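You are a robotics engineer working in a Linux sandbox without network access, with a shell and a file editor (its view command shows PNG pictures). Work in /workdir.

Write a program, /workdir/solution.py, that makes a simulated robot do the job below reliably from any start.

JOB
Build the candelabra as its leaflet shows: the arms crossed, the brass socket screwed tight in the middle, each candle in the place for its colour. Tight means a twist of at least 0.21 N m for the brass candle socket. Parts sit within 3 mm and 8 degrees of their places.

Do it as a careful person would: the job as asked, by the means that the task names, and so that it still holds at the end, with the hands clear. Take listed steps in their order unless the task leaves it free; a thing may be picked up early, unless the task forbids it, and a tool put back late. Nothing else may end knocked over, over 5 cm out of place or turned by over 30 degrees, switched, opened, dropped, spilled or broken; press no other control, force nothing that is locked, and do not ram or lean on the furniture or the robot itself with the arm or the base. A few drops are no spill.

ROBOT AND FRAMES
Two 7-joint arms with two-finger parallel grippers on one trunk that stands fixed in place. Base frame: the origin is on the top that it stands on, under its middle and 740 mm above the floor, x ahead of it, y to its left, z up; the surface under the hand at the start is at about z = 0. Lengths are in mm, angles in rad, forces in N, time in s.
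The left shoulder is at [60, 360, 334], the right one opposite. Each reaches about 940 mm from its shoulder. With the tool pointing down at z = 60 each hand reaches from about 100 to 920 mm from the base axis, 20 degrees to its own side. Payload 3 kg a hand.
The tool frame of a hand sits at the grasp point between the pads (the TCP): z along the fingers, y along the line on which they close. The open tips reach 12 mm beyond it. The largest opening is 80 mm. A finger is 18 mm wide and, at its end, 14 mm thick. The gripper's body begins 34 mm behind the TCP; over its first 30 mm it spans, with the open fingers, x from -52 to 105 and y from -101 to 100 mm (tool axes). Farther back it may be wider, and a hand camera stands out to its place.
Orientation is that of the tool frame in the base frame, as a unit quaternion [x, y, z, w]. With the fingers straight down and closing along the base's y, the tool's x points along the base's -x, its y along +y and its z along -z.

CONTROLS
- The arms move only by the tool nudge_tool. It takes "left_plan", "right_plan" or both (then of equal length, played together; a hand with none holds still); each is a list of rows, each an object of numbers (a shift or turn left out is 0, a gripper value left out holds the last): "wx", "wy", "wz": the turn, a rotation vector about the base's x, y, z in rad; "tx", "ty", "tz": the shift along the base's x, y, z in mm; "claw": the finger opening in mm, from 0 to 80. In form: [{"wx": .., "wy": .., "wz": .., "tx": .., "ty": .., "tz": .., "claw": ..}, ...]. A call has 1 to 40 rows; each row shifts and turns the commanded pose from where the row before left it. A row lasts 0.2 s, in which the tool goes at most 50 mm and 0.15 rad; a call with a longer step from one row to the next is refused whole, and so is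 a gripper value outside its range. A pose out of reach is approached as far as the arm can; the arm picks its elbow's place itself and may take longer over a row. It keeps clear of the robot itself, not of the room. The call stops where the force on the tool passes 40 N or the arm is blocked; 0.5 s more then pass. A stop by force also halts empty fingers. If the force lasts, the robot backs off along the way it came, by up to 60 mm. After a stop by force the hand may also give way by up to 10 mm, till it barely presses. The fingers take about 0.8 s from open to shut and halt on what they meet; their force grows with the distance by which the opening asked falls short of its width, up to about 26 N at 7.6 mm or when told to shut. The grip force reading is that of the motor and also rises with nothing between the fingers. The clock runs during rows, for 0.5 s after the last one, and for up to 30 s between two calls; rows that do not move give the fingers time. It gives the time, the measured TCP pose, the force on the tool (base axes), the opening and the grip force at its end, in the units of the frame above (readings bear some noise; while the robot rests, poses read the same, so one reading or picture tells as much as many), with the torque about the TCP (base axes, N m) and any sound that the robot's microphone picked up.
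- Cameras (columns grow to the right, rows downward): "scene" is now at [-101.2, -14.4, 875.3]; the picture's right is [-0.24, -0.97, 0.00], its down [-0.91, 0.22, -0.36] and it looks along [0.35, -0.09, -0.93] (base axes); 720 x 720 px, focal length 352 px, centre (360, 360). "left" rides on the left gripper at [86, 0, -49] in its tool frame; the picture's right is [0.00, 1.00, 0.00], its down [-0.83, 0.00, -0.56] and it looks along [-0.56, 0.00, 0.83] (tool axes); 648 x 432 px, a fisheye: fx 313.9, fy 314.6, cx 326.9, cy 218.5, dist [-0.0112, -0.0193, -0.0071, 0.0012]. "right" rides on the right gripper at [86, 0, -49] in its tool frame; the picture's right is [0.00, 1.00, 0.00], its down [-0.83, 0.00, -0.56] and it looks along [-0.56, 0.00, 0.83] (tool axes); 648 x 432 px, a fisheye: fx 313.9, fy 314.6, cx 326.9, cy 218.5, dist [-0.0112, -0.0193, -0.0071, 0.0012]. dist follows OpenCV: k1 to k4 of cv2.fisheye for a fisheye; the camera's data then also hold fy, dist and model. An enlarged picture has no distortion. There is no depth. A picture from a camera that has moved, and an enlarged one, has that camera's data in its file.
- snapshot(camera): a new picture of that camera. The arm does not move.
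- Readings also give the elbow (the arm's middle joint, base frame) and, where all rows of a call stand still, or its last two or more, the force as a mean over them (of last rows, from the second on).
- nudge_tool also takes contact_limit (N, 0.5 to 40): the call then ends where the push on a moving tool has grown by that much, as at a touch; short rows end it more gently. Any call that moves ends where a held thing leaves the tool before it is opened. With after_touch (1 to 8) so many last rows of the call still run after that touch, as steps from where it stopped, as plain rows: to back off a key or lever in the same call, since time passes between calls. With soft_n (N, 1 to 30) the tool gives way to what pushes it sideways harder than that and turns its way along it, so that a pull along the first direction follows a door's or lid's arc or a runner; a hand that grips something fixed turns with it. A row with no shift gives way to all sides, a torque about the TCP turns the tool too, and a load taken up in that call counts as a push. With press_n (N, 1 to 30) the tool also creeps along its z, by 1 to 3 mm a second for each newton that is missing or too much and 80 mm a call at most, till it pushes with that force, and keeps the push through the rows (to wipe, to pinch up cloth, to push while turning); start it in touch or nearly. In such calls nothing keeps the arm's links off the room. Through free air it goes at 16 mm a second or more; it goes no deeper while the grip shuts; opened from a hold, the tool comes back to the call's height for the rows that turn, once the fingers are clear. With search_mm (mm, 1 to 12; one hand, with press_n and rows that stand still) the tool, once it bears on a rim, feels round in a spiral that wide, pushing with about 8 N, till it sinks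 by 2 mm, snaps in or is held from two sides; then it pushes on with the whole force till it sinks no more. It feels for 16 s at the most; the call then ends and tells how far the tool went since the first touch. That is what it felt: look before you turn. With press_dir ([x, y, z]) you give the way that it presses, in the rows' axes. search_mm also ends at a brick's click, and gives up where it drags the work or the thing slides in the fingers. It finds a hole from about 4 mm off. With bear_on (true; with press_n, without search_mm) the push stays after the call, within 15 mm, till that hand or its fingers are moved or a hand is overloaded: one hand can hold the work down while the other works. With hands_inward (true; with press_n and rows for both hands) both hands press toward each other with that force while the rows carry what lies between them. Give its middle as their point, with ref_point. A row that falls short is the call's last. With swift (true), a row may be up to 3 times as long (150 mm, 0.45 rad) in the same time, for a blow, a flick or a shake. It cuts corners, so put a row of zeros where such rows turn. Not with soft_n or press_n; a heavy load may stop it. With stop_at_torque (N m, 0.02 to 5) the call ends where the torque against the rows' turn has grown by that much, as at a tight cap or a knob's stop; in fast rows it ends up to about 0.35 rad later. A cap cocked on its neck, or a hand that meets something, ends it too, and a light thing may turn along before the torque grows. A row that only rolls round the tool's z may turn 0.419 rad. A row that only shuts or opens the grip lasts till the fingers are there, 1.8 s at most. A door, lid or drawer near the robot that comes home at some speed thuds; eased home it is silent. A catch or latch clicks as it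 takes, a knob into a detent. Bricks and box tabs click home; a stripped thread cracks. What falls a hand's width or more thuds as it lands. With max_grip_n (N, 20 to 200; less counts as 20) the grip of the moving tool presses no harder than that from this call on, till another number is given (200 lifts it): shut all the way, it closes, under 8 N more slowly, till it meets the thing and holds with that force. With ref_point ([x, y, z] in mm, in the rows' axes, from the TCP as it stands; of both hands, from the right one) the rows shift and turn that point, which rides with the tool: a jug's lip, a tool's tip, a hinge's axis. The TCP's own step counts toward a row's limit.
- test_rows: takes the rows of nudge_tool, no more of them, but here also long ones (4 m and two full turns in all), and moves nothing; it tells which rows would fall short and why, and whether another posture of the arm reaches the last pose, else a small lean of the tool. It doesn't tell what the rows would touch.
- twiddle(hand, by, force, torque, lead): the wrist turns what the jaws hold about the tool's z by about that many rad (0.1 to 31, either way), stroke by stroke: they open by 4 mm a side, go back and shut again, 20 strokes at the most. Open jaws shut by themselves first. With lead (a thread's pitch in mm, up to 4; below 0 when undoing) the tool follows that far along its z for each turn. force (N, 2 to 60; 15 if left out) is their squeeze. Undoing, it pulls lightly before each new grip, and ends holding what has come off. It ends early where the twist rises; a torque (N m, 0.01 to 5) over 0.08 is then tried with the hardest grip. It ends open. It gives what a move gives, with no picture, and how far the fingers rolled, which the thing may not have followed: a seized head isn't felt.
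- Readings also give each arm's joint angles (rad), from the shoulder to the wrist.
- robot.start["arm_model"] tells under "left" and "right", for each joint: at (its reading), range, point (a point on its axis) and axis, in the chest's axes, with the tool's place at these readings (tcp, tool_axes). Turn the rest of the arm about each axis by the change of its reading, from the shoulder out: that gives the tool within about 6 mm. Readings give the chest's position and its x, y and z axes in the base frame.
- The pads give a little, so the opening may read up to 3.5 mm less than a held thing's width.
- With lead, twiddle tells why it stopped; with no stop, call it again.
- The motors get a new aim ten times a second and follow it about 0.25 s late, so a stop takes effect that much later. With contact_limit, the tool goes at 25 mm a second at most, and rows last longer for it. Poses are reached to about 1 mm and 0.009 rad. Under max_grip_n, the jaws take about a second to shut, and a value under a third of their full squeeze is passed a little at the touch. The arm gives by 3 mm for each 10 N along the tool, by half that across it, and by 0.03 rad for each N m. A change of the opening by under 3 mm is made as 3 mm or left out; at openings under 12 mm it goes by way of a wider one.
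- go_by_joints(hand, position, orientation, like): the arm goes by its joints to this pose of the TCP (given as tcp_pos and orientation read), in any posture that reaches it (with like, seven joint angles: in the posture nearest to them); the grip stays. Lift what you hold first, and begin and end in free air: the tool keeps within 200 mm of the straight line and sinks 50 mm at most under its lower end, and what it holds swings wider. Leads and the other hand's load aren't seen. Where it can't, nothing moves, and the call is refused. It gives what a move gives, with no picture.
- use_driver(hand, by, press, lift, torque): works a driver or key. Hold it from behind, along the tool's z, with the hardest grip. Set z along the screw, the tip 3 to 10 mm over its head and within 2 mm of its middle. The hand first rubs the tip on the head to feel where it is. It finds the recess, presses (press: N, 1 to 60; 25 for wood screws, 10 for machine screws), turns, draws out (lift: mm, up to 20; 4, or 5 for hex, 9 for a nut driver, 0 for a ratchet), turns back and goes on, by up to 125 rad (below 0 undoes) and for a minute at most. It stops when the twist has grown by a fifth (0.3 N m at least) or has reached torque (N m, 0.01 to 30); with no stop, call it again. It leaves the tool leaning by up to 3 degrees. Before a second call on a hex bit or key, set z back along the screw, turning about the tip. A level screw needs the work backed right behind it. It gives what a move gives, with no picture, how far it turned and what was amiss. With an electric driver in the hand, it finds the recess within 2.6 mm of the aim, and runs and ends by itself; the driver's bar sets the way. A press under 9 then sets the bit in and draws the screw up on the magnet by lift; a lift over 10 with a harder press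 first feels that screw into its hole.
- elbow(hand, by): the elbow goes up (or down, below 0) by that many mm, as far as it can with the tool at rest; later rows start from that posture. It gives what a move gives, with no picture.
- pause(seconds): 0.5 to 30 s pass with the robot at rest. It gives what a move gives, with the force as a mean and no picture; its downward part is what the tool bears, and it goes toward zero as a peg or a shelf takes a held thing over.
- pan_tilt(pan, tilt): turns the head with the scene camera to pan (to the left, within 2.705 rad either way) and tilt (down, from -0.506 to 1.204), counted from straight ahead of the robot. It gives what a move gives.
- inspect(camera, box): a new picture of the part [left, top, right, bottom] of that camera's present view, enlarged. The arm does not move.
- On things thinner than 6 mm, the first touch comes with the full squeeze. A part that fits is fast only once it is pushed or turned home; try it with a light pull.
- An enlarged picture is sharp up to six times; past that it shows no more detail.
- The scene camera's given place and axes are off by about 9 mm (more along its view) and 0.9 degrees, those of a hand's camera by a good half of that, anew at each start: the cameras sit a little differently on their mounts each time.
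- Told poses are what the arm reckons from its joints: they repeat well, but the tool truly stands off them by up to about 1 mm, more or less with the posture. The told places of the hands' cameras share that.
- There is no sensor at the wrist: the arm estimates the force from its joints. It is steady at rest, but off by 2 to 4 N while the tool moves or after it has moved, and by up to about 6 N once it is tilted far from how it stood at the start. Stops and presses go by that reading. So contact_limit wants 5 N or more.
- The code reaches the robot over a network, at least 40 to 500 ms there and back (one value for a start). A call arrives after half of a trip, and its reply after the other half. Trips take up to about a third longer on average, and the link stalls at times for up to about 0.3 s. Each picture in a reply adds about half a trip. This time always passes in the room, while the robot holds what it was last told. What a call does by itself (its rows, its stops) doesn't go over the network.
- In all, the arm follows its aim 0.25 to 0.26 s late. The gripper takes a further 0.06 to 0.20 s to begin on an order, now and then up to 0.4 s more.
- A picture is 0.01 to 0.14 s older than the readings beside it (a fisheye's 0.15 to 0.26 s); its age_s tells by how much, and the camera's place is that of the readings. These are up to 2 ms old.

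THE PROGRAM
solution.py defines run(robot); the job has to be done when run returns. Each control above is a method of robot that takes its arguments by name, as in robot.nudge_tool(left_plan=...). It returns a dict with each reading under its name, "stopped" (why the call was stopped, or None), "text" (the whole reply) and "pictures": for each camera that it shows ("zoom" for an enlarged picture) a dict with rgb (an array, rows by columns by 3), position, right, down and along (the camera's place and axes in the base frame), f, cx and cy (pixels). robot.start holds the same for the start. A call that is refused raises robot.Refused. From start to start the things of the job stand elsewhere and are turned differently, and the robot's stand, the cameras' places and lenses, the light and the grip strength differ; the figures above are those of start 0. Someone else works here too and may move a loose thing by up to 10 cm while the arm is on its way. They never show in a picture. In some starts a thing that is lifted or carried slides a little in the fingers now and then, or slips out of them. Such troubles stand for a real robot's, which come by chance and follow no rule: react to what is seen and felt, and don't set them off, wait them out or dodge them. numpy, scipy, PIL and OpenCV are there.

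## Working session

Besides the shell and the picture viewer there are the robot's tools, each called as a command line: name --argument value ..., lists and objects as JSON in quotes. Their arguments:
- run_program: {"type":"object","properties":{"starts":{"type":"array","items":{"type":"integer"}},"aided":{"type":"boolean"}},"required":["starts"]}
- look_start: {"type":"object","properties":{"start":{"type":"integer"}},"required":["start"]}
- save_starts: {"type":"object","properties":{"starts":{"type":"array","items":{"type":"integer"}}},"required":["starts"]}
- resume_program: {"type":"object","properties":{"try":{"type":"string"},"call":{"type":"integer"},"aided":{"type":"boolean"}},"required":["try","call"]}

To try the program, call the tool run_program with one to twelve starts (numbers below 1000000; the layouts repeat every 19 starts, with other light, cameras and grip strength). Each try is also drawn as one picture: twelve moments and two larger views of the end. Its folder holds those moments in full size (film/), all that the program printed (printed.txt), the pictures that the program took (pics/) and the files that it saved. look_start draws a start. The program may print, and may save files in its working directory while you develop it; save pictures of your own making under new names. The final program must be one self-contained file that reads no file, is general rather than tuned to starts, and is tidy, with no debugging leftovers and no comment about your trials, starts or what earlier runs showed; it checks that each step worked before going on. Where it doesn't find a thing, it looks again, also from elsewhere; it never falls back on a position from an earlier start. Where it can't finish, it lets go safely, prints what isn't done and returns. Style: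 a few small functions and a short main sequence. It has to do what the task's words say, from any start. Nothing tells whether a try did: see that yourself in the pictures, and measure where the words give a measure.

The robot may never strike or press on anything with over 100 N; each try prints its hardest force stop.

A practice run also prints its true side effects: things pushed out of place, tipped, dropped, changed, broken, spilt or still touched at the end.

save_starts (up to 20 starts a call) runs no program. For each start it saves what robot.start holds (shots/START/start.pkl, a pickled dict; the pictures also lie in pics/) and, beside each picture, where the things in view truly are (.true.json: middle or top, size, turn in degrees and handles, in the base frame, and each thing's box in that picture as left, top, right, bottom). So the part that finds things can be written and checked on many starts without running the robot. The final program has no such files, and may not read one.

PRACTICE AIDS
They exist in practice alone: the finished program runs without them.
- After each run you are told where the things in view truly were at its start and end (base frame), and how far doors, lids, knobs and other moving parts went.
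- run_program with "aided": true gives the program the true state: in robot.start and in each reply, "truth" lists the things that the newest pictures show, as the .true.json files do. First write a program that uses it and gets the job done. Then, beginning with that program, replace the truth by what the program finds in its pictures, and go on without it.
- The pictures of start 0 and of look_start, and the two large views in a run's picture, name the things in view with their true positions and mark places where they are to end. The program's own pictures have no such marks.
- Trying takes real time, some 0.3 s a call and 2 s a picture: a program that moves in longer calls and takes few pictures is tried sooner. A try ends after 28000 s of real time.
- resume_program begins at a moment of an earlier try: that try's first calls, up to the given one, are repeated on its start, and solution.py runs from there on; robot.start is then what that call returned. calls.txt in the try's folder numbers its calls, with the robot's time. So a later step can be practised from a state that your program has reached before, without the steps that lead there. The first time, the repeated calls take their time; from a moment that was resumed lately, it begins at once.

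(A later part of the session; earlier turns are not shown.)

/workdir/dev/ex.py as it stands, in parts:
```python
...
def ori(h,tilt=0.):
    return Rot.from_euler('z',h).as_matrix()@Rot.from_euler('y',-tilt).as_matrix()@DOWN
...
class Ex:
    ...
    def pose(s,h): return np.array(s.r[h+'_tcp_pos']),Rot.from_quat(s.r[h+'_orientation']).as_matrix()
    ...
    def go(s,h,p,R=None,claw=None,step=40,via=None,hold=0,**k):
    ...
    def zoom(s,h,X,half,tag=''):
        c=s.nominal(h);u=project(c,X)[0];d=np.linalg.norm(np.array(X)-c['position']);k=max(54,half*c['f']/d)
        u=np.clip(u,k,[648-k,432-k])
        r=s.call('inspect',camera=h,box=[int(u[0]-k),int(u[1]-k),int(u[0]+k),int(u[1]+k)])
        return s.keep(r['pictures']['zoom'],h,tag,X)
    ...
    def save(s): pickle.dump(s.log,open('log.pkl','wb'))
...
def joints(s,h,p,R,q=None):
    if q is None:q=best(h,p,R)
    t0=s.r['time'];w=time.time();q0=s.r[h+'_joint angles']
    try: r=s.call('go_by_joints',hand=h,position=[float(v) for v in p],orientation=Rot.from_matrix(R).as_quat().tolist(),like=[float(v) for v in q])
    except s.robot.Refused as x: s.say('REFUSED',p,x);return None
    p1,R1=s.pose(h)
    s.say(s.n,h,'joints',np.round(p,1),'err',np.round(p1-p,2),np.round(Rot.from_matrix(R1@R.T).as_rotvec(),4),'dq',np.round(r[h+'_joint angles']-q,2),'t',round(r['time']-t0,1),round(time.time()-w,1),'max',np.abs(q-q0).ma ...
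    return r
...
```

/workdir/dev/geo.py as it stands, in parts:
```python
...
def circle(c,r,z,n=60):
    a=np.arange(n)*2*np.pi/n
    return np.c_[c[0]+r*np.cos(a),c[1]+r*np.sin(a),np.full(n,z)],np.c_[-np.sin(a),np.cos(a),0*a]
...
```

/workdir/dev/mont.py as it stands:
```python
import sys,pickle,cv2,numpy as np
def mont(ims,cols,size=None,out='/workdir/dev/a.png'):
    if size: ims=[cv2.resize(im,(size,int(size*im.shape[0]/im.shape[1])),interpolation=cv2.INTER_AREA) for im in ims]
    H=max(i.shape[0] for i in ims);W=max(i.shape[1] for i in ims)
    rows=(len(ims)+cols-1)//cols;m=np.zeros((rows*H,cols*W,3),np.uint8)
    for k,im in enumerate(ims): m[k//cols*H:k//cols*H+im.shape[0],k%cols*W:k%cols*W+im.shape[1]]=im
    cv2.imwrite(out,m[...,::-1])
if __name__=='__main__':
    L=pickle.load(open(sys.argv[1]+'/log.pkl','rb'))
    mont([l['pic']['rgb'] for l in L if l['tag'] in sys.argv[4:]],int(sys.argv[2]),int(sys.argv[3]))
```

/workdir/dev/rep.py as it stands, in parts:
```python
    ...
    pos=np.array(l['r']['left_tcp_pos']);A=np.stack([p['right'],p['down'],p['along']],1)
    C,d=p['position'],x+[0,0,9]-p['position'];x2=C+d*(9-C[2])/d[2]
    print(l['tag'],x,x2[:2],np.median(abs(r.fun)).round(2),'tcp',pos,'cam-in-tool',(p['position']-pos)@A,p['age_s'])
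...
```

```bash
cd /workdir; d=$(ls -d runs/*_start0|tail -1); cut -c1-220 $d/log.txt | sed 's/err.*dq/dq/; s/F \[.*q \[/q [/; s/right //'
```

```text
1 go [ 592 -301  400] err [-0.2 -0.2  0.1] [ 0. -0.  0.] q [0.075, -0.08, 0.033, 1.986, 0.003, 1.234, 0.108]
2 joints [ 320. -579.  270.] dq [ 0.01 -0.   -0.02  0.   -0.01 -0.    0.01] t 2.1 1.1 max 0.81 None []
3 joints [ 320. -579.  120.] dq [ 0.03 -0.   -0.03 -0.   -0.01  0.    0.01] t 1.5 0.7 max 0.56 None []
-- [220, -441, 20] 80 0 [-1.4   0.11  1.11  2.89  2.71 -0.23 -2.54] ad; no clear posture reaches the last pose from here; it does with the tool turned by [0.122, 0.227, 0.0] rad about the base axes)
REFUSED [ 220. -441.   80.] it found no way there; nothing moved
-- [220, -441, 20] 80 1.0 [ 0.46  0.11 -1.11  2.89 -2.71 -0.23  1.54] ad; no clear posture reaches the last pose from here; it does with the tool turned by [-0.14, 0.227, 0.0] rad about the base axes)
REFUSED [ 220. -441.   80.] it found no way there; nothing moved
-- [220, -441, 20] 80 1.57 [ 0.46  0.11 -1.11  2.89 -2.71 -0.23  0.97] ad; no clear posture reaches the last pose from here; it does with the tool turned by [0.244, 0.471, 0.0] rad about the base axes)
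REFUSED [ 220. -441.   80.] it found no way there; nothing moved
-- [220, -441, 20] 80 2.2 [-1.39  0.11  1.1   2.89  2.71 -0.23  1.54] ow 1: joint 4 at its end (1 is at the shoulder); short by 85.0 mm and 1.047 rad; another posture of the arm reaches the last pose)
4 joints [ 220. -441.   80.] dq [ 0.07 -0.   -0.1  -0.01  0.06 -0.   -0.08] t 4.8 2.4 max 2.73 None []
[-1.321, 0.101, 1.007, 2.88, 2.766, -0.227, 1.457]
7 go [ 220. -441.   58.] err [0.4 0.1 0.4] [-0.  0.  0.] q [-0.815, 0.141, 0.651, 2.929, 2.416, -0.134, 1.963]
8 go [ 220. -441.   80.] err [-0.7  0.3 -0.6] [-0.  0.  0.] q [-1.325, 0.099, 1.026, 2.885, 2.74, -0.223, 1.501]
9 joints [ 320. -579.  120.] dq [-0.05  0.    0.06 -0.    0.02  0.   -0.02] t 4.4 2.2 max 2.74 None []
-- [220, -441, 20] 80 3.14 [-1.39  0.11  1.1   2.89  2.71 -0.23  0.6 ] ow 1: joint 4 at its end (1 is at the shoulder); short by 84.0 mm and 1.484 rad; another posture of the arm reaches the last pose)
10 joints [ 220. -441.   80.] dq [-0.01 -0.    0.01  0.   -0.   -0.    0.01] t 4.4 2.1 max 2.69 None []
[-1.4, 0.103, 1.112, 2.889, 2.71, -0.227, 0.606]
13 go [ 220. -441.   58.] err [0.1 0.5 0. ] [0. 0. 0.] q [-0.876, 0.141, 0.735, 2.946, 2.342, -0.131, 1.119]
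14 go [ 220. -441.   80.] err [ 0.5 -0.2  0.1] [-0.  0.  0.] q [-1.553, 0.133, 1.325, 2.913, 2.552, -0.236, 0.815]
15 joints [ 320. -579.  120.] dq [ 0.01 -0.   -0.    0.    0.    0.   -0.  ] t 4.2 2.1 max 2.55 None []
-- [220, -441, 20] 80 -2.2 [ 0.46  0.11 -1.1   2.89 -2.71 -0.23 -1.54] ad; no clear posture reaches the last pose from here; it does with the tool turned by [0.227, 0.122, 0.0] rad about the base axes)
REFUSED [ 220. -441.   80.] it found no way there; nothing moved
-- [220, -441, 20] 80 -1.57 [ 0.46  0.11 -1.1   2.89 -2.71 -0.23 -2.17] ad; no clear posture reaches the last pose from here; it does with the tool turned by [0.244, 0.471, 0.0] rad about the base axes)
REFUSED [ 220. -441.   80.] it found no way there; nothing moved
-- [220, -441, 20] 80 -1 [ 0.46  0.11 -1.1   2.89 -2.71 -0.23 -2.74] d; no clear posture reaches the last pose from here; it does with the tool turned by [-0.035, 0.262, 0.0] rad about the base axes)
REFUSED [ 220. -441.   80.] it found no way there; nothing moved
-- [220, -441, 20] 140 0 [ 0.44 -0.26 -0.74  2.89  2.75 -0.47 -2.61] ow 1 (row 1: the arm would meet the robot's body; short by 107.0 mm and 0.0 rad; another posture of the arm reaches the last pose)
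REFUSED [ 220. -441.  140.] it found no way there; nothing moved
-- [220, -441, 20] 140 1.0 [-1.38 -0.26  0.74  2.89 -2.75 -0.47  1.61] ow 1: joint 4 at its end (1 is at the shoulder); short by 88.0 mm and 0.524 rad; another posture of the arm reaches the last pose)
16 joints [ 220. -441.  140.] dq [-0.04 -0.02  0.02  0.01  0.04 -0.   -0.06] t 4.9 2.2 max 2.75 None []
[-1.421, -0.276, 0.768, 2.904, -2.71, -0.473, 1.553]
19 go [ 220. -441.   58.] err [ 0.5 -0.4 56.6] [-0.  0. -0.] q [-1.564, -0.143, 0.963, 2.882, -2.815, -0.363, 1.7]
20 go [ 220. -441.  140.] err [-1.2  0.3 -0.1] [-0.   -0.    0.01] q [-1.487, -0.298, 0.822, 2.909, -2.667, -0.483, 1.487]
21 joints [ 320. -579.  120.] dq [ 0.03 -0.   -0.03  0.   -0.01 -0.    0.  ] t 4.3 2.2 max 2.67 None []
-- [220, -441, 20] 140 1.57 [-1.38 -0.26  0.74  2.89 -2.75 -0.47  1.04] ow 1: joint 4 at its end (1 is at the shoulder); short by 87.0 mm and 0.785 rad; another posture of the arm reaches the last pose)
22 joints [ 220. -441.  140.] dq [-0.02 -0.    0.01  0.    0.01 -0.   -0.02] t 4.5 2.2 max 2.75 None []
[-1.395, -0.26, 0.754, 2.894, -2.744, -0.469, 1.021]
25 go [ 220. -441.   58.] err [ 0.   0.5 60.2] [0. 0. 0.] q [-1.477, -0.155, 0.871, 2.889, -2.81, -0.372, 1.115]
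26 go [ 220. -441.  140.] err [ 0.5 -0.8  0.4] [-0.    0.   -0.01] q [-1.401, -0.264, 0.763, 2.894, -2.74, -0.473, 1.028]
27 joints [ 320. -579.  120.] dq [ 0.09 -0.   -0.1   0.   -0.04 -0.    0.02] t 4.4 2.3 max 2.74 None []
-- [220, -441, 20] 140 2.2 [-1.38 -0.26  0.74  2.89 -2.75 -0.47  0.41] (row 1: joint 4 at its end (1 is at the shoulder); short by 87.0 mm and 1.1 rad; another posture of the arm reaches the last pose)
28 joints [ 220. -441.  140.] dq [-0.01 -0.    0.01  0.    0.01 -0.   -0.02] t 4.5 2.2 max 2.72 None []
[-1.389, -0.258, 0.749, 2.896, -2.744, -0.469, 0.393]
31 go [ 220. -441.   58.] err [ 0.3  0.  54. ] [0. 0. 0.] q [-1.513, -0.117, 0.927, 2.88, -2.857, -0.346, 0.55]
32 go [ 220. -441.  140.] err [ 0.6 -0.2 -0.7] [0. 0. 0.] q [-1.398, -0.257, 0.759, 2.894, -2.742, -0.466, 0.394]
33 joints [ 320. -579.  120.] dq [ 0.04 -0.   -0.05  0.   -0.02 -0.    0.02] t 4.4 2.0 max 2.74 None []
-- [220, -441, 20] 140 3.14 [-1.38 -0.26  0.74  2.89 -2.75 -0.47 -0.53] ow 1: joint 4 at its end (1 is at the shoulder); short by 87.0 mm and 1.553 rad; another posture of the arm reaches the last pose)
34 joints [ 220. -441.  140.] dq [-0.01  0.    0.01 -0.    0.   -0.   -0.  ] t 4.4 2.1 max 2.73 None []
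[-1.389, -0.253, 0.752, 2.892, -2.751, -0.469, -0.532]
37 go [ 220. -441.   58.] err [ 0.2 -0.1 53.5] [ 0.  0. -0.] q [-1.511, -0.112, 0.93, 2.878, -2.873, -0.344, -0.367]
38 go [ 220. -441.  140.] err [0.2 0.2 0.5] [-0.   -0.    0.01] q [-1.415, -0.278, 0.768, 2.902, -2.712, -0.473, -0.59]
39 joints [ 320. -579.  120.] dq [-0.01  0.    0.01  0.   -0.01 -0.    0.01] t 4.4 2.1 max 2.71 None []
-- [220, -441, 20] 140 -2.2 [ 0.44 -0.26 -0.74  2.89  2.75 -0.47 -0.41] ow 1: joint 4 at its end (1 is at the shoulder); short by 88.0 mm and 1.117 rad; another posture of the arm reaches the last pose)
40 joints [ 220. -441.  140.] dq [ 0.04 -0.02 -0.03  0.01 -0.03 -0.    0.05] t 4.5 2.2 max 2.77 None []
[0.483, -0.272, -0.771, 2.901, 2.719, -0.473, -0.363]
43 go [ 220. -441.   58.] err [-0.3  0.1 53.5] [ 0. -0.  0.] q [0.627, -0.129, -0.965, 2.887, 2.824, -0.344, -0.51]
44 go [ 220. -441.  140.] err [0.9 0.1 0.2] [-0.  0. -0.] q [0.496, -0.267, -0.78, 2.896, 2.719, -0.478, -0.36]
45 joints [ 320. -579.  120.] dq [ 0.08 -0.   -0.09  0.   -0.03 -0.    0.02] t 4.5 2.3 max 2.72 None []
-- [220, -441, 20] 140 -1.57 [ 0.44 -0.26 -0.74  2.89  2.75 -0.47 -1.04] ow 1: joint 4 at its end (1 is at the shoulder); short by 87.0 mm and 0.803 rad; another posture of the arm reaches the last pose)
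REFUSED [ 220. -441.  140.] it found no way there; nothing moved
-- [220, -441, 20] 140 -1 [ 0.44 -0.26 -0.74  2.89  2.75 -0.47 -1.61] ow 1: joint 4 at its end (1 is at the shoulder); short by 88.0 mm and 0.524 rad; another posture of the arm reaches the last pose)
REFUSED [ 220. -441.  140.] it found no way there; nothing moved
46 joints [ 127.7 -693.2  120. ] dq [ 0.05 -0.   -0.06  0.   -0.02 -0.    0.01] t 2.0 0.9 max 0.76 None []
-- [86, -488, 5] 80 0 [-0.29 -0.06 -0.9   3.02  2.84 -0.17 -2.67] row 1: joint 4 at its end (1 is at the shoulder); short by 132.0 mm and 0.0 rad; no clear posture reaches the last pose from here)
REFUSED [  86. -488.   80.] it found no way there; nothing moved
-- [86, -488, 5] 80 1.0 [-2.45 -0.06  0.9   3.02 -2.84 -0.17  1.67] w 1: joint 4 at its end (1 is at the shoulder); short by 130.0 mm and 0.611 rad; no clear posture reaches the last pose from here)
REFUSED [  86. -488.   80.] it found no way there; nothing moved
-- [86, -488, 5] 80 1.57 [-2.45 -0.06  0.9   3.02 -2.84 -0.17  1.1 ] w 1: joint 4 at its end (1 is at the shoulder); short by 129.0 mm and 0.942 rad; no clear posture reaches the last pose from here)
REFUSED [  86. -488.   80.] it found no way there; nothing moved
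-- [86, -488, 5] 80 2.2 [-2.45 -0.06  0.9   3.02 -2.84 -0.17  0.47] w 1: joint 4 at its end (1 is at the shoulder); short by 128.0 mm and 1.309 rad; no clear posture reaches the last pose from here)
REFUSED [  86. -488.   80.] it found no way there; nothing moved
-- [86, -488, 5] 80 3.14 [-2.45 -0.06  0.9   3.02 -2.84 -0.17 -0.47] ad; no clear posture reaches the last pose from here; it does with the tool turned by [0.262, 0.052, 0.0] rad about the base axes)
REFUSED [  86. -488.   80.] it found no way there; nothing moved
-- [86, -488, 5] 80 -2.2 [-0.29 -0.06 -0.9   3.02  2.84 -0.17 -0.47] w 1: joint 4 at its end (1 is at the shoulder); short by 128.0 mm and 1.309 rad; no clear posture reaches the last pose from here)
REFUSED [  86. -488.   80.] it found no way there; nothing moved
-- [86, -488, 5] 80 -1.57 [-0.29 -0.06 -0.9   3.02  2.84 -0.17 -1.1 ] w 1: joint 4 at its end (1 is at the shoulder); short by 128.0 mm and 0.942 rad; no clear posture reaches the last pose from here)
REFUSED [  86. -488.   80.] it found no way there; nothing moved
-- [86, -488, 5] 80 -1 [-0.29 -0.06 -0.9   3.02  2.84 -0.17 -1.67] w 1: joint 4 at its end (1 is at the shoulder); short by 130.0 mm and 0.611 rad; no clear posture reaches the last pose from here)
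REFUSED [  86. -488.   80.] it found no way there; nothing moved
-- [86, -488, 5] 140 0 [-0.84 -0.35 -0.37  3.03  2.86 -0.45 -2.7 ] row 1: joint 4 at its end (1 is at the shoulder); short by 132.0 mm and 0.0 rad; no clear posture reaches the last pose from here)
REFUSED [  86. -488.  140.] it found no way there; nothing moved
-- [86, -488, 5] 140 1.0 [-1.9  -0.35  0.37  3.03 -2.86 -0.45  1.7 ] w 1: joint 4 at its end (1 is at the shoulder); short by 129.0 mm and 0.611 rad; no clear posture reaches the last pose from here)
REFUSED [  86. -488.  140.] it found no way there; nothing moved
-- [86, -488, 5] 140 1.57 [-1.9  -0.35  0.37  3.03 -2.86 -0.45  1.13] w 1: joint 4 at its end (1 is at the shoulder); short by 129.0 mm and 0.942 rad; no clear posture reaches the last pose from here)
REFUSED [  86. -488.  140.] it found no way there; nothing moved
-- [86, -488, 5] 140 2.2 [-1.9  -0.35  0.37  3.03 -2.86 -0.45  0.5 ] w 1: joint 4 at its end (1 is at the shoulder); short by 130.0 mm and 1.361 rad; no clear posture reaches the last pose from here)
REFUSED [  86. -488.  140.] it found no way there; nothing moved
-- [86, -488, 5] 140 3.14 [-1.9  -0.35  0.37  3.03 -2.86 -0.45 -0.44] w 1: joint 4 at its end (1 is at the shoulder); short by 129.0 mm and 1.902 rad; another posture of the arm reaches the last pose)
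47 joints [  86. -488.  140.] dq [-0.03 -0.01  0.02  0.01  0.02 -0.   -0.03] t 5.7 2.2 max 2.84 None []
[-1.934, -0.363, 0.384, 3.039, -2.834, -0.457, -0.471]
50 go [  86. -488.   58.] err [-0.1  0.  77.7] [-0. -0.  0.] q [-1.934, -0.34, 0.387, 3.039, -2.836, -0.435, -0.475]
51 go [  86. -488.  140.] err [-0.1  0.  -0.3] [ 0.   -0.   -0.01] q [-1.937, -0.351, 0.387, 3.032, -2.838, -0.457, -0.468]
52 joints [ 127.7 -693.2  120. ] dq [ 0.06 -0.   -0.07  0.   -0.02 -0.01  0.01] t 4.6 2.3 max 2.84 None []
-- [86, -488, 5] 140 -2.2 [-0.84 -0.35 -0.37  3.03  2.86 -0.45 -0.5 ] : joint 2, 4 at its end (1 is at the shoulder); short by 128.0 mm and 1.309 rad; no clear posture reaches the last pose from here)
REFUSED [  86. -488.  140.] it found no way there; nothing moved
-- [86, -488, 5] 140 -1.57 [-0.84 -0.35 -0.37  3.03  2.86 -0.45 -1.13] w 1: joint 4 at its end (1 is at the shoulder); short by 129.0 mm and 0.942 rad; no clear posture reaches the last pose from here)
REFUSED [  86. -488.  140.] it found no way there; nothing moved
-- [86, -488, 5] 140 -1 [-0.84 -0.35 -0.37  3.03  2.86 -0.45 -1.7 ] w 1: joint 4 at its end (1 is at the shoulder); short by 129.0 mm and 0.611 rad; no clear posture reaches the last pose from here)
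REFUSED [  86. -488.  140.] it found no way there; nothing moved
```

```bash
cd /workdir; cat > solution.py <<'E'
import sys; sys.path.insert(0,'/workdir/dev')
from ex import *
np.set_printoptions(suppress=True,precision=2,linewidth=200)
def side(e,hand,name,X,half,h,dist=190,z=85):
    R=ori(h,.98);d=np.array([np.cos(h),np.sin(h),0])
    p=np.array([X[0],X[1],z])-d*(dist-89)
    p0=e.pose(hand)[0]; e.go(hand,[p0[0],p0[1],max(p0[2],230)])
    if e.joints(hand,[p[0],p[1],230],R) is None: return
    e.go(hand,p,R,hold=3);e.zoom(hand,X,half,name)
def top(e,hand,name,X,half,h,back,z):
    R=ori(h);d=np.array([np.cos(h),np.sin(h),0]);p=np.array([X[0],X[1],z])-d*back
    e.joints(hand,p,R);e.go(hand,p,R,hold=3);e.zoom(hand,X,half,name)
def run(robot):
    e=Ex(robot)
    e.go('right',[592,-301,400]); e.joints('right',[300,-660,300],ori(-.8))
    for h,b,z in((-1.35,0,60),(-1.35,-60,100),(-1.35,0,220),(-1.35,80,120),(-2.8,0,80),(0.1,0,80),(-2.8,-60,160),(0.1,60,160)):
        top(e,'left','pan',[179,-148,5],32,h,b,z)
    side(e,'left','s_pan',[179,-148,5],30,-1.7)
    side(e,'left','s_rbead',[251,-154,13],25,-1.5)
    side(e,'left','s_foot',[365,-228,40],75,-1.0,240)
    e.zoom('left',[365,-228,100],20,'s_stem')
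    side(e,'left','s_stem',[365,-228,122],20,-1.0,130,185)
    side(e,'left','s_end',[353,-10.5,12],20,-1.2)
    side(e,'left','s_sock',[576,-143,20],28,-1.3,260)
    e.zoom('left',[514,-45,6],20,'s_collar')
    e.go('left',e.pose('left')[0]+[0,0,150])
    for h,b,z in((-.8,-70,120),(-.8,0,90),(.4,0,110)): top(e,'left','sock',[576,-143,30],30,h,b,z)
    e.go('left',e.pose('left')[0]+[0,0,100])
    top(e,'left','brass',[366,350,15],35,0,-80,200)
    top(e,'left','sarm',[567,180,10],90,-.6,-60,200)
    top(e,'left','rack',[452,149,40],140,0,-60,300)
    e.joints('left',[300,660,300],ori(.8))
    e.joints('right',[350,-50,300],ori(1.))
    side(e,'right','s_lbead',[294,277,17],25,1.2)
    e.zoom('right',[366,350,15],30,'s_brass')
    side(e,'right','s_candle',[440,58,60],55,1.0,220,130)
    e.save()
E
```

```text
(no output)
```

run_program --starts '[0]'

```text
start 0: the program ran to its end; ended at 130 s after 83 calls; force stops 0; side effects: none; picture: runs/007_start0/film.png
truly, at the start (base frame, mm): candelabra foot middle [365.0, -228.0, 67.0], turned -72.0 degrees; long wooden bead middle [294.0, 277.0, 17.0], turned -40.0 degrees; long candle arm middle [254.0, 0.0, 13.0], turned -6.0 degrees; round wooden bead middle [251.0, -154.0, 13.0], turned 72.0 degrees; short candle arm middle [567.0, 180.0, 13.0], turned -128.0 degrees; brass collar middle [514.0, -45.0, 6.0], turned -167.0 degrees; drip pan middle [179.0, -148.0, 5.0], turned 23.0 degrees; drip pan middle [204.0, -335.0, 5.0], turned 81.0 degrees; silver candle socket middle [576.0, -143.0, 20.0], turned 11.0 degrees; drip pan middle [285.0, -600.0, 5.0], turned 72.0 degrees; silver candle socket middle [429.0, -392.0, 20.0], turned -42.0 degrees; silver candle socket middle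 [331.0, -403.0, 20.0], turned 121.0 degrees; drip pan middle [177.0, -228.0, 5.0], turned -89.0 degrees; red dinner candle middle [452.0, 149.0, 50.0], turned -97.0 degrees; cream dinner candle middle [464.0, 240.0, 50.0], turned -97.0 degrees; cream dinner candle middle [446.0, 104.0, 50.0], turned -97.0 degrees
truly, at the end (base frame, mm): candelabra foot middle [365.0, -228.0, 67.0], turned -72.0 degrees; long wooden bead middle [294.0, 277.0, 17.0], turned -40.0 degrees; long candle arm middle [254.0, 0.0, 13.0], turned -6.0 degrees; round wooden bead middle [251.0, -154.0, 13.0], turned 72.0 degrees; short candle arm middle [567.0, 180.0, 13.0], turned -128.0 degrees; brass collar middle [514.0, -45.0, 6.0], turned -167.0 degrees; drip pan middle [179.0, -148.0, 5.0], turned 23.0 degrees; drip pan middle [204.0, -335.0, 5.0], turned 81.0 degrees; silver candle socket middle [576.0, -143.0, 20.0], turned 11.0 degrees; drip pan middle [285.0, -600.0, 5.0], turned 72.0 degrees; silver candle socket middle [429.0, -392.0, 20.0], turned -42.0 degrees; silver candle socket middle [331.0, -403.0, 20.0], turned 121.0 degrees; drip pan middle [177.0, -228.0, 5.0], turned -89.0 degrees; silver candle socket middle [220.0, -441.0, 20.0], turned 13.0 degrees; red dinner candle middle [452.0, 149.0, 50.0], turned -97.0 degrees; cream dinner candle middle [464.0, 240.0, 50.0], turned -97.0 degrees
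```

```bash
cd /workdir; d=$(ls -d runs/*_start0|tail -1); grep -E 'REF|STOP' $d/log.txt; python3 dev/mont.py $d 5 300 s_pan s_rbead s_foot s_stem s_end s_sock s_collar brass sarm rack s_lbead s_brass s_candle; echo $d
```

```text
runs/007_start0
```

View /workdir/dev/a.png

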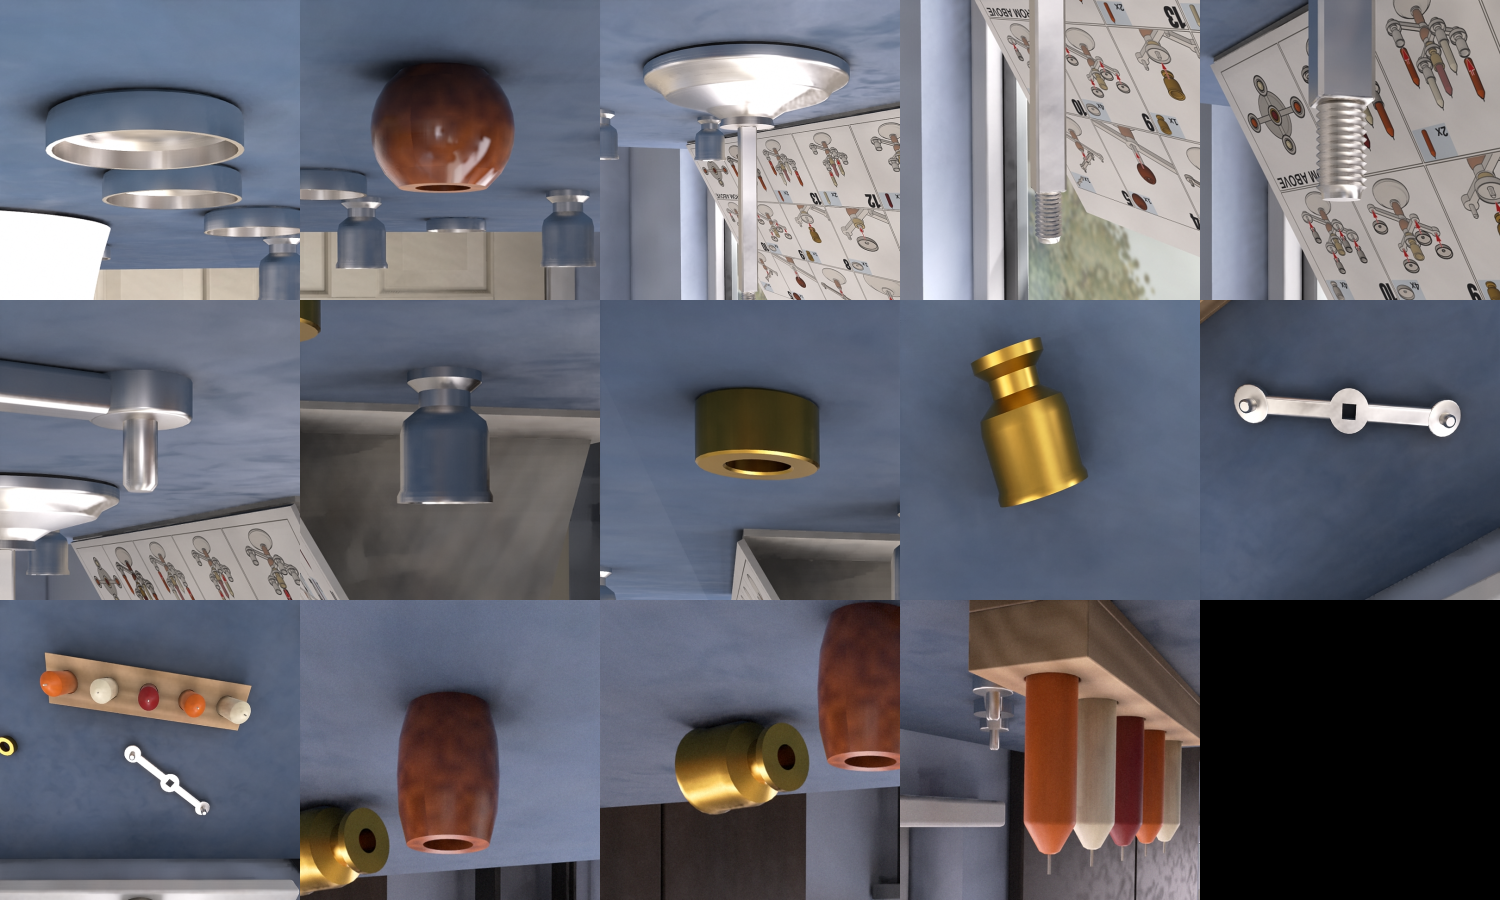

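```bash
cd /workdir; mkdir -p src; cat > src/a_head.py <<'E'
"""Builds the candelabra of the leaflet with two arms and their hand cameras.

Lengths are in mm, angles in rad. A pose is a 4 x 4 matrix in the base frame.
"""
from dataclasses import dataclass
from itertools import product

import cv2
import numpy as np
from numpy.linalg import inv, norm
from scipy.optimize import least_squares
from scipy.spatial.transform import Rotation


class Setback(Exception):
    """A step went wrong in a way that another try may mend."""


# ---------------------------------------------------------------- geometry

def pose(at=(0, 0, 0), axes=np.eye(3)):
    result = np.eye(4)
    result[:3, :3], result[:3, 3] = axes, at
    return result


def turn(vector):
    return Rotation.from_rotvec(vector).as_matrix()


def about(axis, angle):
    """Rotation matrices about x (0), y (1) or z (2), for one angle or many."""
    i, j = (axis + 1) % 3, (axis + 2) % 3
    result = np.zeros(np.shape(angle) + (3, 3))
    result[..., axis, axis] = 1
    result[..., i, i] = result[..., j, j] = np.cos(angle)
    result[..., j, i], result[..., i, j] = np.sin(angle), -np.sin(angle)
    return result


def upright(at, yaw=0.0):
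    return pose(at, about(2, yaw))


def shifted(frame, by):
    return pose(frame[:3, 3] + by, frame[:3, :3])


def raised(frame, by):
    return shifted(frame, (0, 0, by))


def carry(frame, points):
    return np.asarray(points) @ frame[:3, :3].T + frame[:3, 3]


def yaw_of(frame):
    return np.arctan2(frame[1, 0], frame[0, 0])


def lean_of(frame):
    return np.arccos(np.clip(frame[2, 2], -1, 1))


def unit(vectors):
    return vectors / np.maximum(norm(vectors, axis=-1, keepdims=True), 1e-9)


def difference(start, end):
    """The shift and the rotation vector that take one pose to another."""
    return np.r_[end[:3, 3] - start[:3, 3], Rotation.from_matrix(end[:3, :3] @ start[:3, :3].T).as_rotvec()]


def grid(reach, step):
    """Offsets on a lattice; reach and step hold one value for each axis."""
    axes = [s * np.arange(-round(r / s), round(r / s) + 1) for r, s in np.broadcast(reach, step)]
    return np.stack(np.meshgrid(*axes), -1).reshape(-1, len(axes))


E
cat > src/c_vision.py <<'E'
# ---------------------------------------------------------------- fitting shapes to pictures

class View:
    """A picture with its camera; mount is the camera's true pose in its told one."""

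    def __init__(self, picture, mount):
        axes = np.column_stack([picture['right'], picture['down'], picture['along']])
        self.told = pose(picture['position'], Rotation.from_matrix(axes).as_matrix())
        self.frame = self.told @ mount
        self.eye = self.frame[:3, 3]
        self.rgb = picture['rgb']
        self.focus = np.array([picture['f'], picture.get('fy', picture['f'])])
        self.centre = np.array([picture['cx'], picture['cy']])
        self.fisheye = picture['dist'] if picture.get('model') == 'fisheye' else None
        self.blurs = {}

    def bent(self, angle):
        """Distance from the picture's centre, in focal lengths, of a ray at this angle."""
        if self.fisheye is None:
            return np.tan(np.minimum(angle, 1.5))
        return angle * (1 + sum(k * angle ** (2 * n + 2) for n, k in enumerate(self.fisheye)))

    def project(self, points):
        local = (points - self.eye) @ self.frame[:3, :3]
        if self.fisheye is None:
            return self.centre + self.focus * local[..., :2] / np.maximum(local[..., 2:], 1)
        angle = np.arctan2(norm(local[..., :2], axis=-1, keepdims=True), local[..., 2:])
        return self.centre + self.focus * unit(local[..., :2]) * self.bent(np.minimum(angle, 1.35))

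    def rays(self, pixels):
        flat = (pixels - self.centre) / self.focus
        angles = np.linspace(0, 1.35, 2000)
        angle = np.interp(norm(flat, axis=-1, keepdims=True), self.bent(angles), angles)
        return np.concatenate([unit(flat) * np.sin(angle), np.cos(angle)], -1) @ self.frame[:3, :3].T

    def on_level(self, pixels, z):
        rays = self.rays(pixels)
        return self.eye + rays * (z - self.eye[2]) / np.minimum(rays[..., 2:], -0.02)

    def shows(self, pixels):
        return ((pixels > 2) & (pixels < np.array(self.rgb.shape[1::-1]) - 3)).all(-1)

    def pixels_per_mm(self, point):
        return self.focus[0] / norm(point - self.eye)

    def edge_map(self, blur):
        """The structure tensor (xx, xy, yy) of the colours, scaled to the height of a step."""
        blur = round(max(blur, 0.8), 1)
        if blur not in self.blurs:
            smooth = cv2.GaussianBlur(self.rgb.astype(np.float32), (0, 0), blur) * (1.25 * np.hypot(blur, 0.8))
            dx, dy = (cv2.Sobel(smooth, -1, a, 1 - a, ksize=1) for a in (1, 0))
            self.blurs[blur] = np.dstack([(a * b).mean(2) for a, b in ((dx, dx), (dx, dy), (dy, dy))])
        return self.blurs[blur]

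    def contrast(self, pixels, normals, blur):
        """Height of the step in colour across the normals, less that along them."""
        maps = pixels.astype(np.float32)
        xx, xy, yy = cv2.split(cv2.remap(self.edge_map(blur), maps, None, cv2.INTER_LINEAR))
        nx, ny = normals[..., 0], normals[..., 1]
        across = np.maximum(xx * nx * nx + 2 * xy * nx * ny + yy * ny * ny, 0)
        return np.maximum(np.sqrt(across) - 1.5 * np.sqrt(np.maximum(xx + yy - across, 0)), 0)


def model_edges(shape, frame, view):
    """The shape's edges that the view shows: points, tangents, pixels and normals in the picture."""
    points, tangents = shape.edges(carry(inv(frame), view.eye))
    points, tangents = carry(frame, points), tangents @ frame[:3, :3].T
    pixels = view.project(points)
    along = unit(view.project(points + 0.01 * tangents) - pixels)
    keep = view.shows(pixels)
    return points[keep], tangents[keep], pixels[keep], along[keep, ::-1] * (1, -1)


def likely_poses(shape, frames, view, offsets, blur_mm, count):
    """The few shifted frames whose edges fall best on edges of the picture."""
    peaks = []
    for frame in frames:
        points, _, _, normals = model_edges(shape, frame, view)
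        if len(points) < 12:
            continue
        every = slice(None, None, len(points) // 120 + 1)
        blur = blur_mm * view.pixels_per_mm(frame[:3, 3])
        contrast = np.vstack([view.contrast(view.project(points[every] + some[:, None]), normals[every], blur)
                              for some in np.array_split(offsets, len(offsets) // 4000 + 1)])
        score = (contrast / (contrast + 15)).mean(1)
        for _ in range(count):
            best = score.argmax()
            peaks.append((score[best], shifted(frame, offsets[best])))
            score[norm(offsets - offsets[best], axis=1) <= 3 * blur_mm] = -1
    return [frame for score, frame in sorted(peaks, key=lambda peak: -peak[0])[:count] if score > 0]


def edge_residuals(shape, frame, view, window):
    """For each model edge: its distance from the nearest strong edge, and how a move changes that."""
    points, tangents, pixels, normals = model_edges(shape, frame, view)
    if not len(points):
        return np.zeros(0), np.zeros((0, 6))
    scale = view.pixels_per_mm(frame[:3, 3])
    width = max(window * scale, 2)
    steps = np.linspace(-width, width, 25)
    contrast = view.contrast(pixels[:, None] + steps[:, None] * normals[:, None], normals[:, None], 0.12 * scale)
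    before, here, after = contrast[:, :-2], contrast[:, 1:-1], contrast[:, 2:]
    merit = np.sqrt(here) * np.exp(-(steps[1:-1] / width) ** 2) * ((here >= before) & (here >= after) & (here > 6))
    pick = np.arange(len(points)), merit.argmax(1)
    bend = np.minimum(before - 2 * here + after, -1e-6)[pick]
    found = steps[pick[1] + 1] + (steps[1] - steps[0]) * np.clip(0.5 * (before - after)[pick] / bend, -1, 1)
    planes = unit(np.cross(view.rays(pixels + found[:, None] * normals), tangents))
    distance = np.where(merit[pick] > 0, ((points - view.eye) * planes).sum(1), 99)
    return distance, np.hstack([planes, np.cross(points - frame[:3, 3], planes)])


def refine(shape, frame, views, slack, axes=np.eye(3), windows=(0.9, 0.7, 0.5, 0.4, 0.4)):
    """Moves the frame till its edges fit. Slack tells how far it may shift along and turn about the axes."""
    freedom = np.kron(np.eye(2), axes) * slack
    grain = max(1.0, 4 / min(view.pixels_per_mm(frame[:3, 3]) for view in views))
    moved, weight = np.zeros(6), np.zeros(1)
    for window in grain * np.array(windows):
        distance, slope = map(np.concatenate, zip(*(edge_residuals(shape, frame, v, window) for v in views)))
        if len(distance) < 12:
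            return frame, 0.0
        slope, step = slope @ freedom, np.zeros(6)
        for _ in range(3):
            weight = 1 / (1 + ((distance + slope @ step) / (0.4 * window)) ** 2) ** 2
            trust = weight / 0.3 ** 2
            step = -np.linalg.solve((slope.T * trust) @ slope + np.eye(6), slope.T @ (trust * distance) + moved)
        moved += step
        change = freedom @ step
        frame = pose(frame[:3, 3] + change[:3], turn(change[3:]) @ frame[:3, :3])
    return frame, weight.mean()


def fit(shape, frames, view, offsets, slack, axes=np.eye(3), blur_mm=0.4):
    """Searches the offsets from the frames for the shape. Gives its pose and the share of its edges seen."""
    found = [refine(shape, frame, [view], slack, axes) for frame in likely_poses(shape, frames, view, offsets, blur_mm, 3)]
    return max(found, key=lambda result: result[1], default=(frames[0], 0.0))


E
cat > src/b_shapes.py <<'E'
# ---------------------------------------------------------------- shapes of the parts

def ring(radius, z, centre=(0, 0)):
    """Points and tangents of a level circle."""
    angle = np.linspace(0, 2 * np.pi, int(np.clip(4 * radius, 24, 60)), endpoint=False)
    c, s = np.cos(angle), np.sin(angle)
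    return np.c_[centre[0] + radius * c, centre[1] + radius * s, z + 0 * c], np.c_[-s, c, 0 * c]


def line(start, end, count):
    start, end = np.array(start, float), np.array(end, float)
    return np.linspace(start, end, count), np.tile(unit(end - start), (count, 1))


def joined(edges):
    return tuple(map(np.vstack, zip(*edges)))


class Turned:
    """A round part. Outside and bore are profiles of (radius, height); rims are its sharp circles."""

    def __init__(self, outside, rims, bore=((0, 0),)):
        self.outside, self.bore = np.array(outside, float).T, np.array(bore, float).T
        self.rims = joined([ring(*rim) for rim in rims])
        self.radius, self.height = self.outside.max(1)

    def holds(self, points):
        radius, z = norm(points[..., :2], axis=-1), points[..., 2]
        outer = np.interp(z, *self.outside[::-1], left=0, right=0)
        return (radius < outer - 0.15) & (radius > np.interp(z, *self.bore[::-1]) - 0.01)

    def outline(self, eye):
        """Where the lines of sight graze the part."""
        z = np.linspace(self.outside[1, 0], self.height, 26)[1:-1]
        below, radius, above = (np.interp(z + dz, *self.outside[::-1]) for dz in (-0.01, 0, 0.01))
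        slope = (above - below) / 0.02
        cosine = (radius + slope * (eye[2] - z)) / max(norm(eye[:2]), 1e-6)
        z, radius, slope, cosine = (np.tile(v[abs(cosine) < 1], 2) for v in (z, radius, slope, cosine))
        angle = np.arctan2(eye[1], eye[0]) + np.arccos(cosine) * np.repeat([1, -1], len(z) // 2)
        points = np.c_[radius * np.cos(angle), radius * np.sin(angle), z]
        return points, unit(np.cross(np.c_[np.cos(angle), np.sin(angle), -slope], eye - points))

    def edges(self, eye):
        return in_sight(joined([self.rims, self.outline(eye)]), eye, self.holds)


def in_sight(edges, eye, holds):
    """Leaves out the edges that a solid hides from the eye."""
    points, tangents = edges
    way = points[:, None] + np.geomspace(0.6, 60, 30)[:, None] * unit(eye - points)[:, None]
    clear = ~holds(way).any(1)
    return points[clear], tangents[clear]


E
cat > dev/load.py <<'E'
import glob,sys,pickle,numpy as np,cv2,types
sys.path.insert(0,'/workdir/dev')
from mont import mont
np.set_printoptions(suppress=True,precision=2,linewidth=170)
for f in sorted(glob.glob('/workdir/src/*.py')): exec(compile(open(f).read(),f,'exec'),globals())
def overlay(view,items,size=None,crop=None):
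    im=view.rgb.copy()
    for (shape,frame),col in zip(items,[(0,255,0),(255,0,255),(255,255,0),(0,255,255)]*9):
        for u in model_edges(shape,frame,view)[2]: cv2.circle(im,(int(u[0]*16),int(u[1]*16)),24,col,-1,cv2.LINE_AA,4)
    return im
def mountof(m): return pose(m[:3],turn(m[3:]))
E
cat > dev/cal.py <<'E'
from load import *
PAN=Turned([(23,0),(23,9)],[(23,9),(21.6,9),(4.5,3)],[(4.5,0),(4.5,3),(21.6,3.5),(21.6,9)])
L=pickle.load(open('/workdir/runs/007_start0/log.pkl','rb'))
import time
for it,m in enumerate([np.zeros(6)]):
    obs=[]
    for l in L:
        if l['tag']!='pan':continue
        v=View(l['pic'],mountof(m));t=time.time()
        X=np.array([179,-148,0.]);ray=unit(X-v.eye)
        off=(grid((14,14,0),.7)[:,None]+np.arange(-12,13,4)[:,None]*ray).reshape(-1,3)
        T,s=fit(PAN,[upright(X)],v,off,[9,9,9,0,0,0],blur_mm=.5)
        obs.append((v.told,carry(inv(v.frame),carry(T,[0,0,7]))));print(T[:3,3],round(s,2),round(time.time()-t,2))
def res(x):
    M=mountof(x[:6]);out=[]
    for told,c in obs:
        e=carry(inv(told@M),np.r_[x[6:8],7])-c;r=unit(c);out.append(e-.9*r*(e@r))
    return np.concatenate(out)
r=least_squares(res,np.r_[np.zeros(6),179,-148]);print(r.x*[1,1,1,1e3,1e3,1e3,1,1]);print(r.fun.reshape(-1,3))
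M=mountof(r.x[:6]);np.save('/workdir/dev/mL0.npy',M)
print([round((carry(inv(told@M),np.r_[r.x[6:8],7])-c)@unit(c),2) for told,c in obs])
E
cd dev; python3 cal.py; python3 - <<'E'
from load import *
for i in range(0,19,3):
    s=pickle.load(open(f'/workdir/shots/{i}/start.pkl','rb'))
    for h in('left','right'):
        p=s['pictures'][h];T=pose(s[h+'_tcp_pos'],Rotation.from_quat(s[h+'_orientation']).as_matrix());C=inv(T)@View(p,np.eye(4)).frame
        print(i,h,C[:3,3],(C[:3,2]*100),p['f'],p['cx'],p['cy'],end=' | ')
    print()
E
```

```text
[ 176.37 -143.99   -3.4 ] 0.8 0.29
[ 176.01 -144.08   -3.61] 0.9 0.22
[ 176.12 -144.37   -3.49] 0.83 0.2
[ 176.61 -144.02   -3.17] 0.82 0.2
[ 182.42 -144.87   -3.32] 0.78 0.26
[ 174.83 -150.12   -3.38] 0.78 0.23
[ 182.2  -144.71   -3.44] 0.85 0.19
[ 174.89 -149.66   -3.4 ] 0.73 0.28
[   1.86    5.79   -0.25    1.93   -1.71    4.46  178.86 -147.94]
[[-0.08  0.03 -0.01]
 [ 0.    0.07  0.01]
 [ 0.12 -0.   -0.02]
 [ 0.01  0.02 -0.01]
 [ 0.04 -0.    0.  ]
 [ 0.14 -0.09 -0.01]
 [-0.1  -0.02 -0.01]
 [-0.12  0.01 -0.03]]
[np.float64(-0.1), np.float64(-0.17), np.float64(-0.21), np.float64(-0.03), np.float64(-0.0), np.float64(-0.14), np.float64(-0.03), np.float64(-0.25)]
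0 left [ 86.2   0.3 -49.7] [-56.24   0.05  82.68] 313.9 326.9 218.5 | 0 right [ 85.4   0.6 -50. ] [-56.27   0.05  82.67] 313.9 326.9 218.5 | 
3 left [ 85.7   0.3 -50. ] [-56.35   0.02  82.61] 313.9 326.9 218.5 | 3 right [ 84.9   -0.53 -50.4 ] [-56.36  -0.03  82.6 ] 313.9 326.9 218.5 | 
6 left [ 85.4   -0.4  -50.17] [-56.07  -0.15  82.8 ] 313.9 326.9 218.5 | 6 right [ 86.3   -1.03 -50.33] [-56.21  -0.02  82.7 ] 313.9 326.9 218.5 | 
9 left [ 86.2    0.17 -49.67] [-56.19   0.13  82.72] 313.9 326.9 218.5 | 9 right [ 85.9   0.5 -50. ] [-56.14   0.06  82.75] 313.9 326.9 218.5 | 
12 left [ 85.6  -0.2 -49.7] [-56.22  -0.    82.7 ] 313.9 326.9 218.5 | 12 right [ 85.8  -0.5 -49. ] [-56.2   -0.03  82.71] 313.9 326.9 218.5 | 
15 left [ 86.2  -0.3 -49.8] [-56.14   0.18  82.76] 313.9 326.9 218.5 | 15 right [ 87.     0.27 -50.1 ] [-56.15   0.05  82.75] 313.9 326.9 218.5 | 
18 left [ 85.5   0.2 -50.1] [-56.34  -0.07  82.62] 313.9 326.9 218.5 | 18 right [ 85.   -0.1 -50.6] [-56.35  -0.14  82.61] 313.9 326.9 218.5 | 
```

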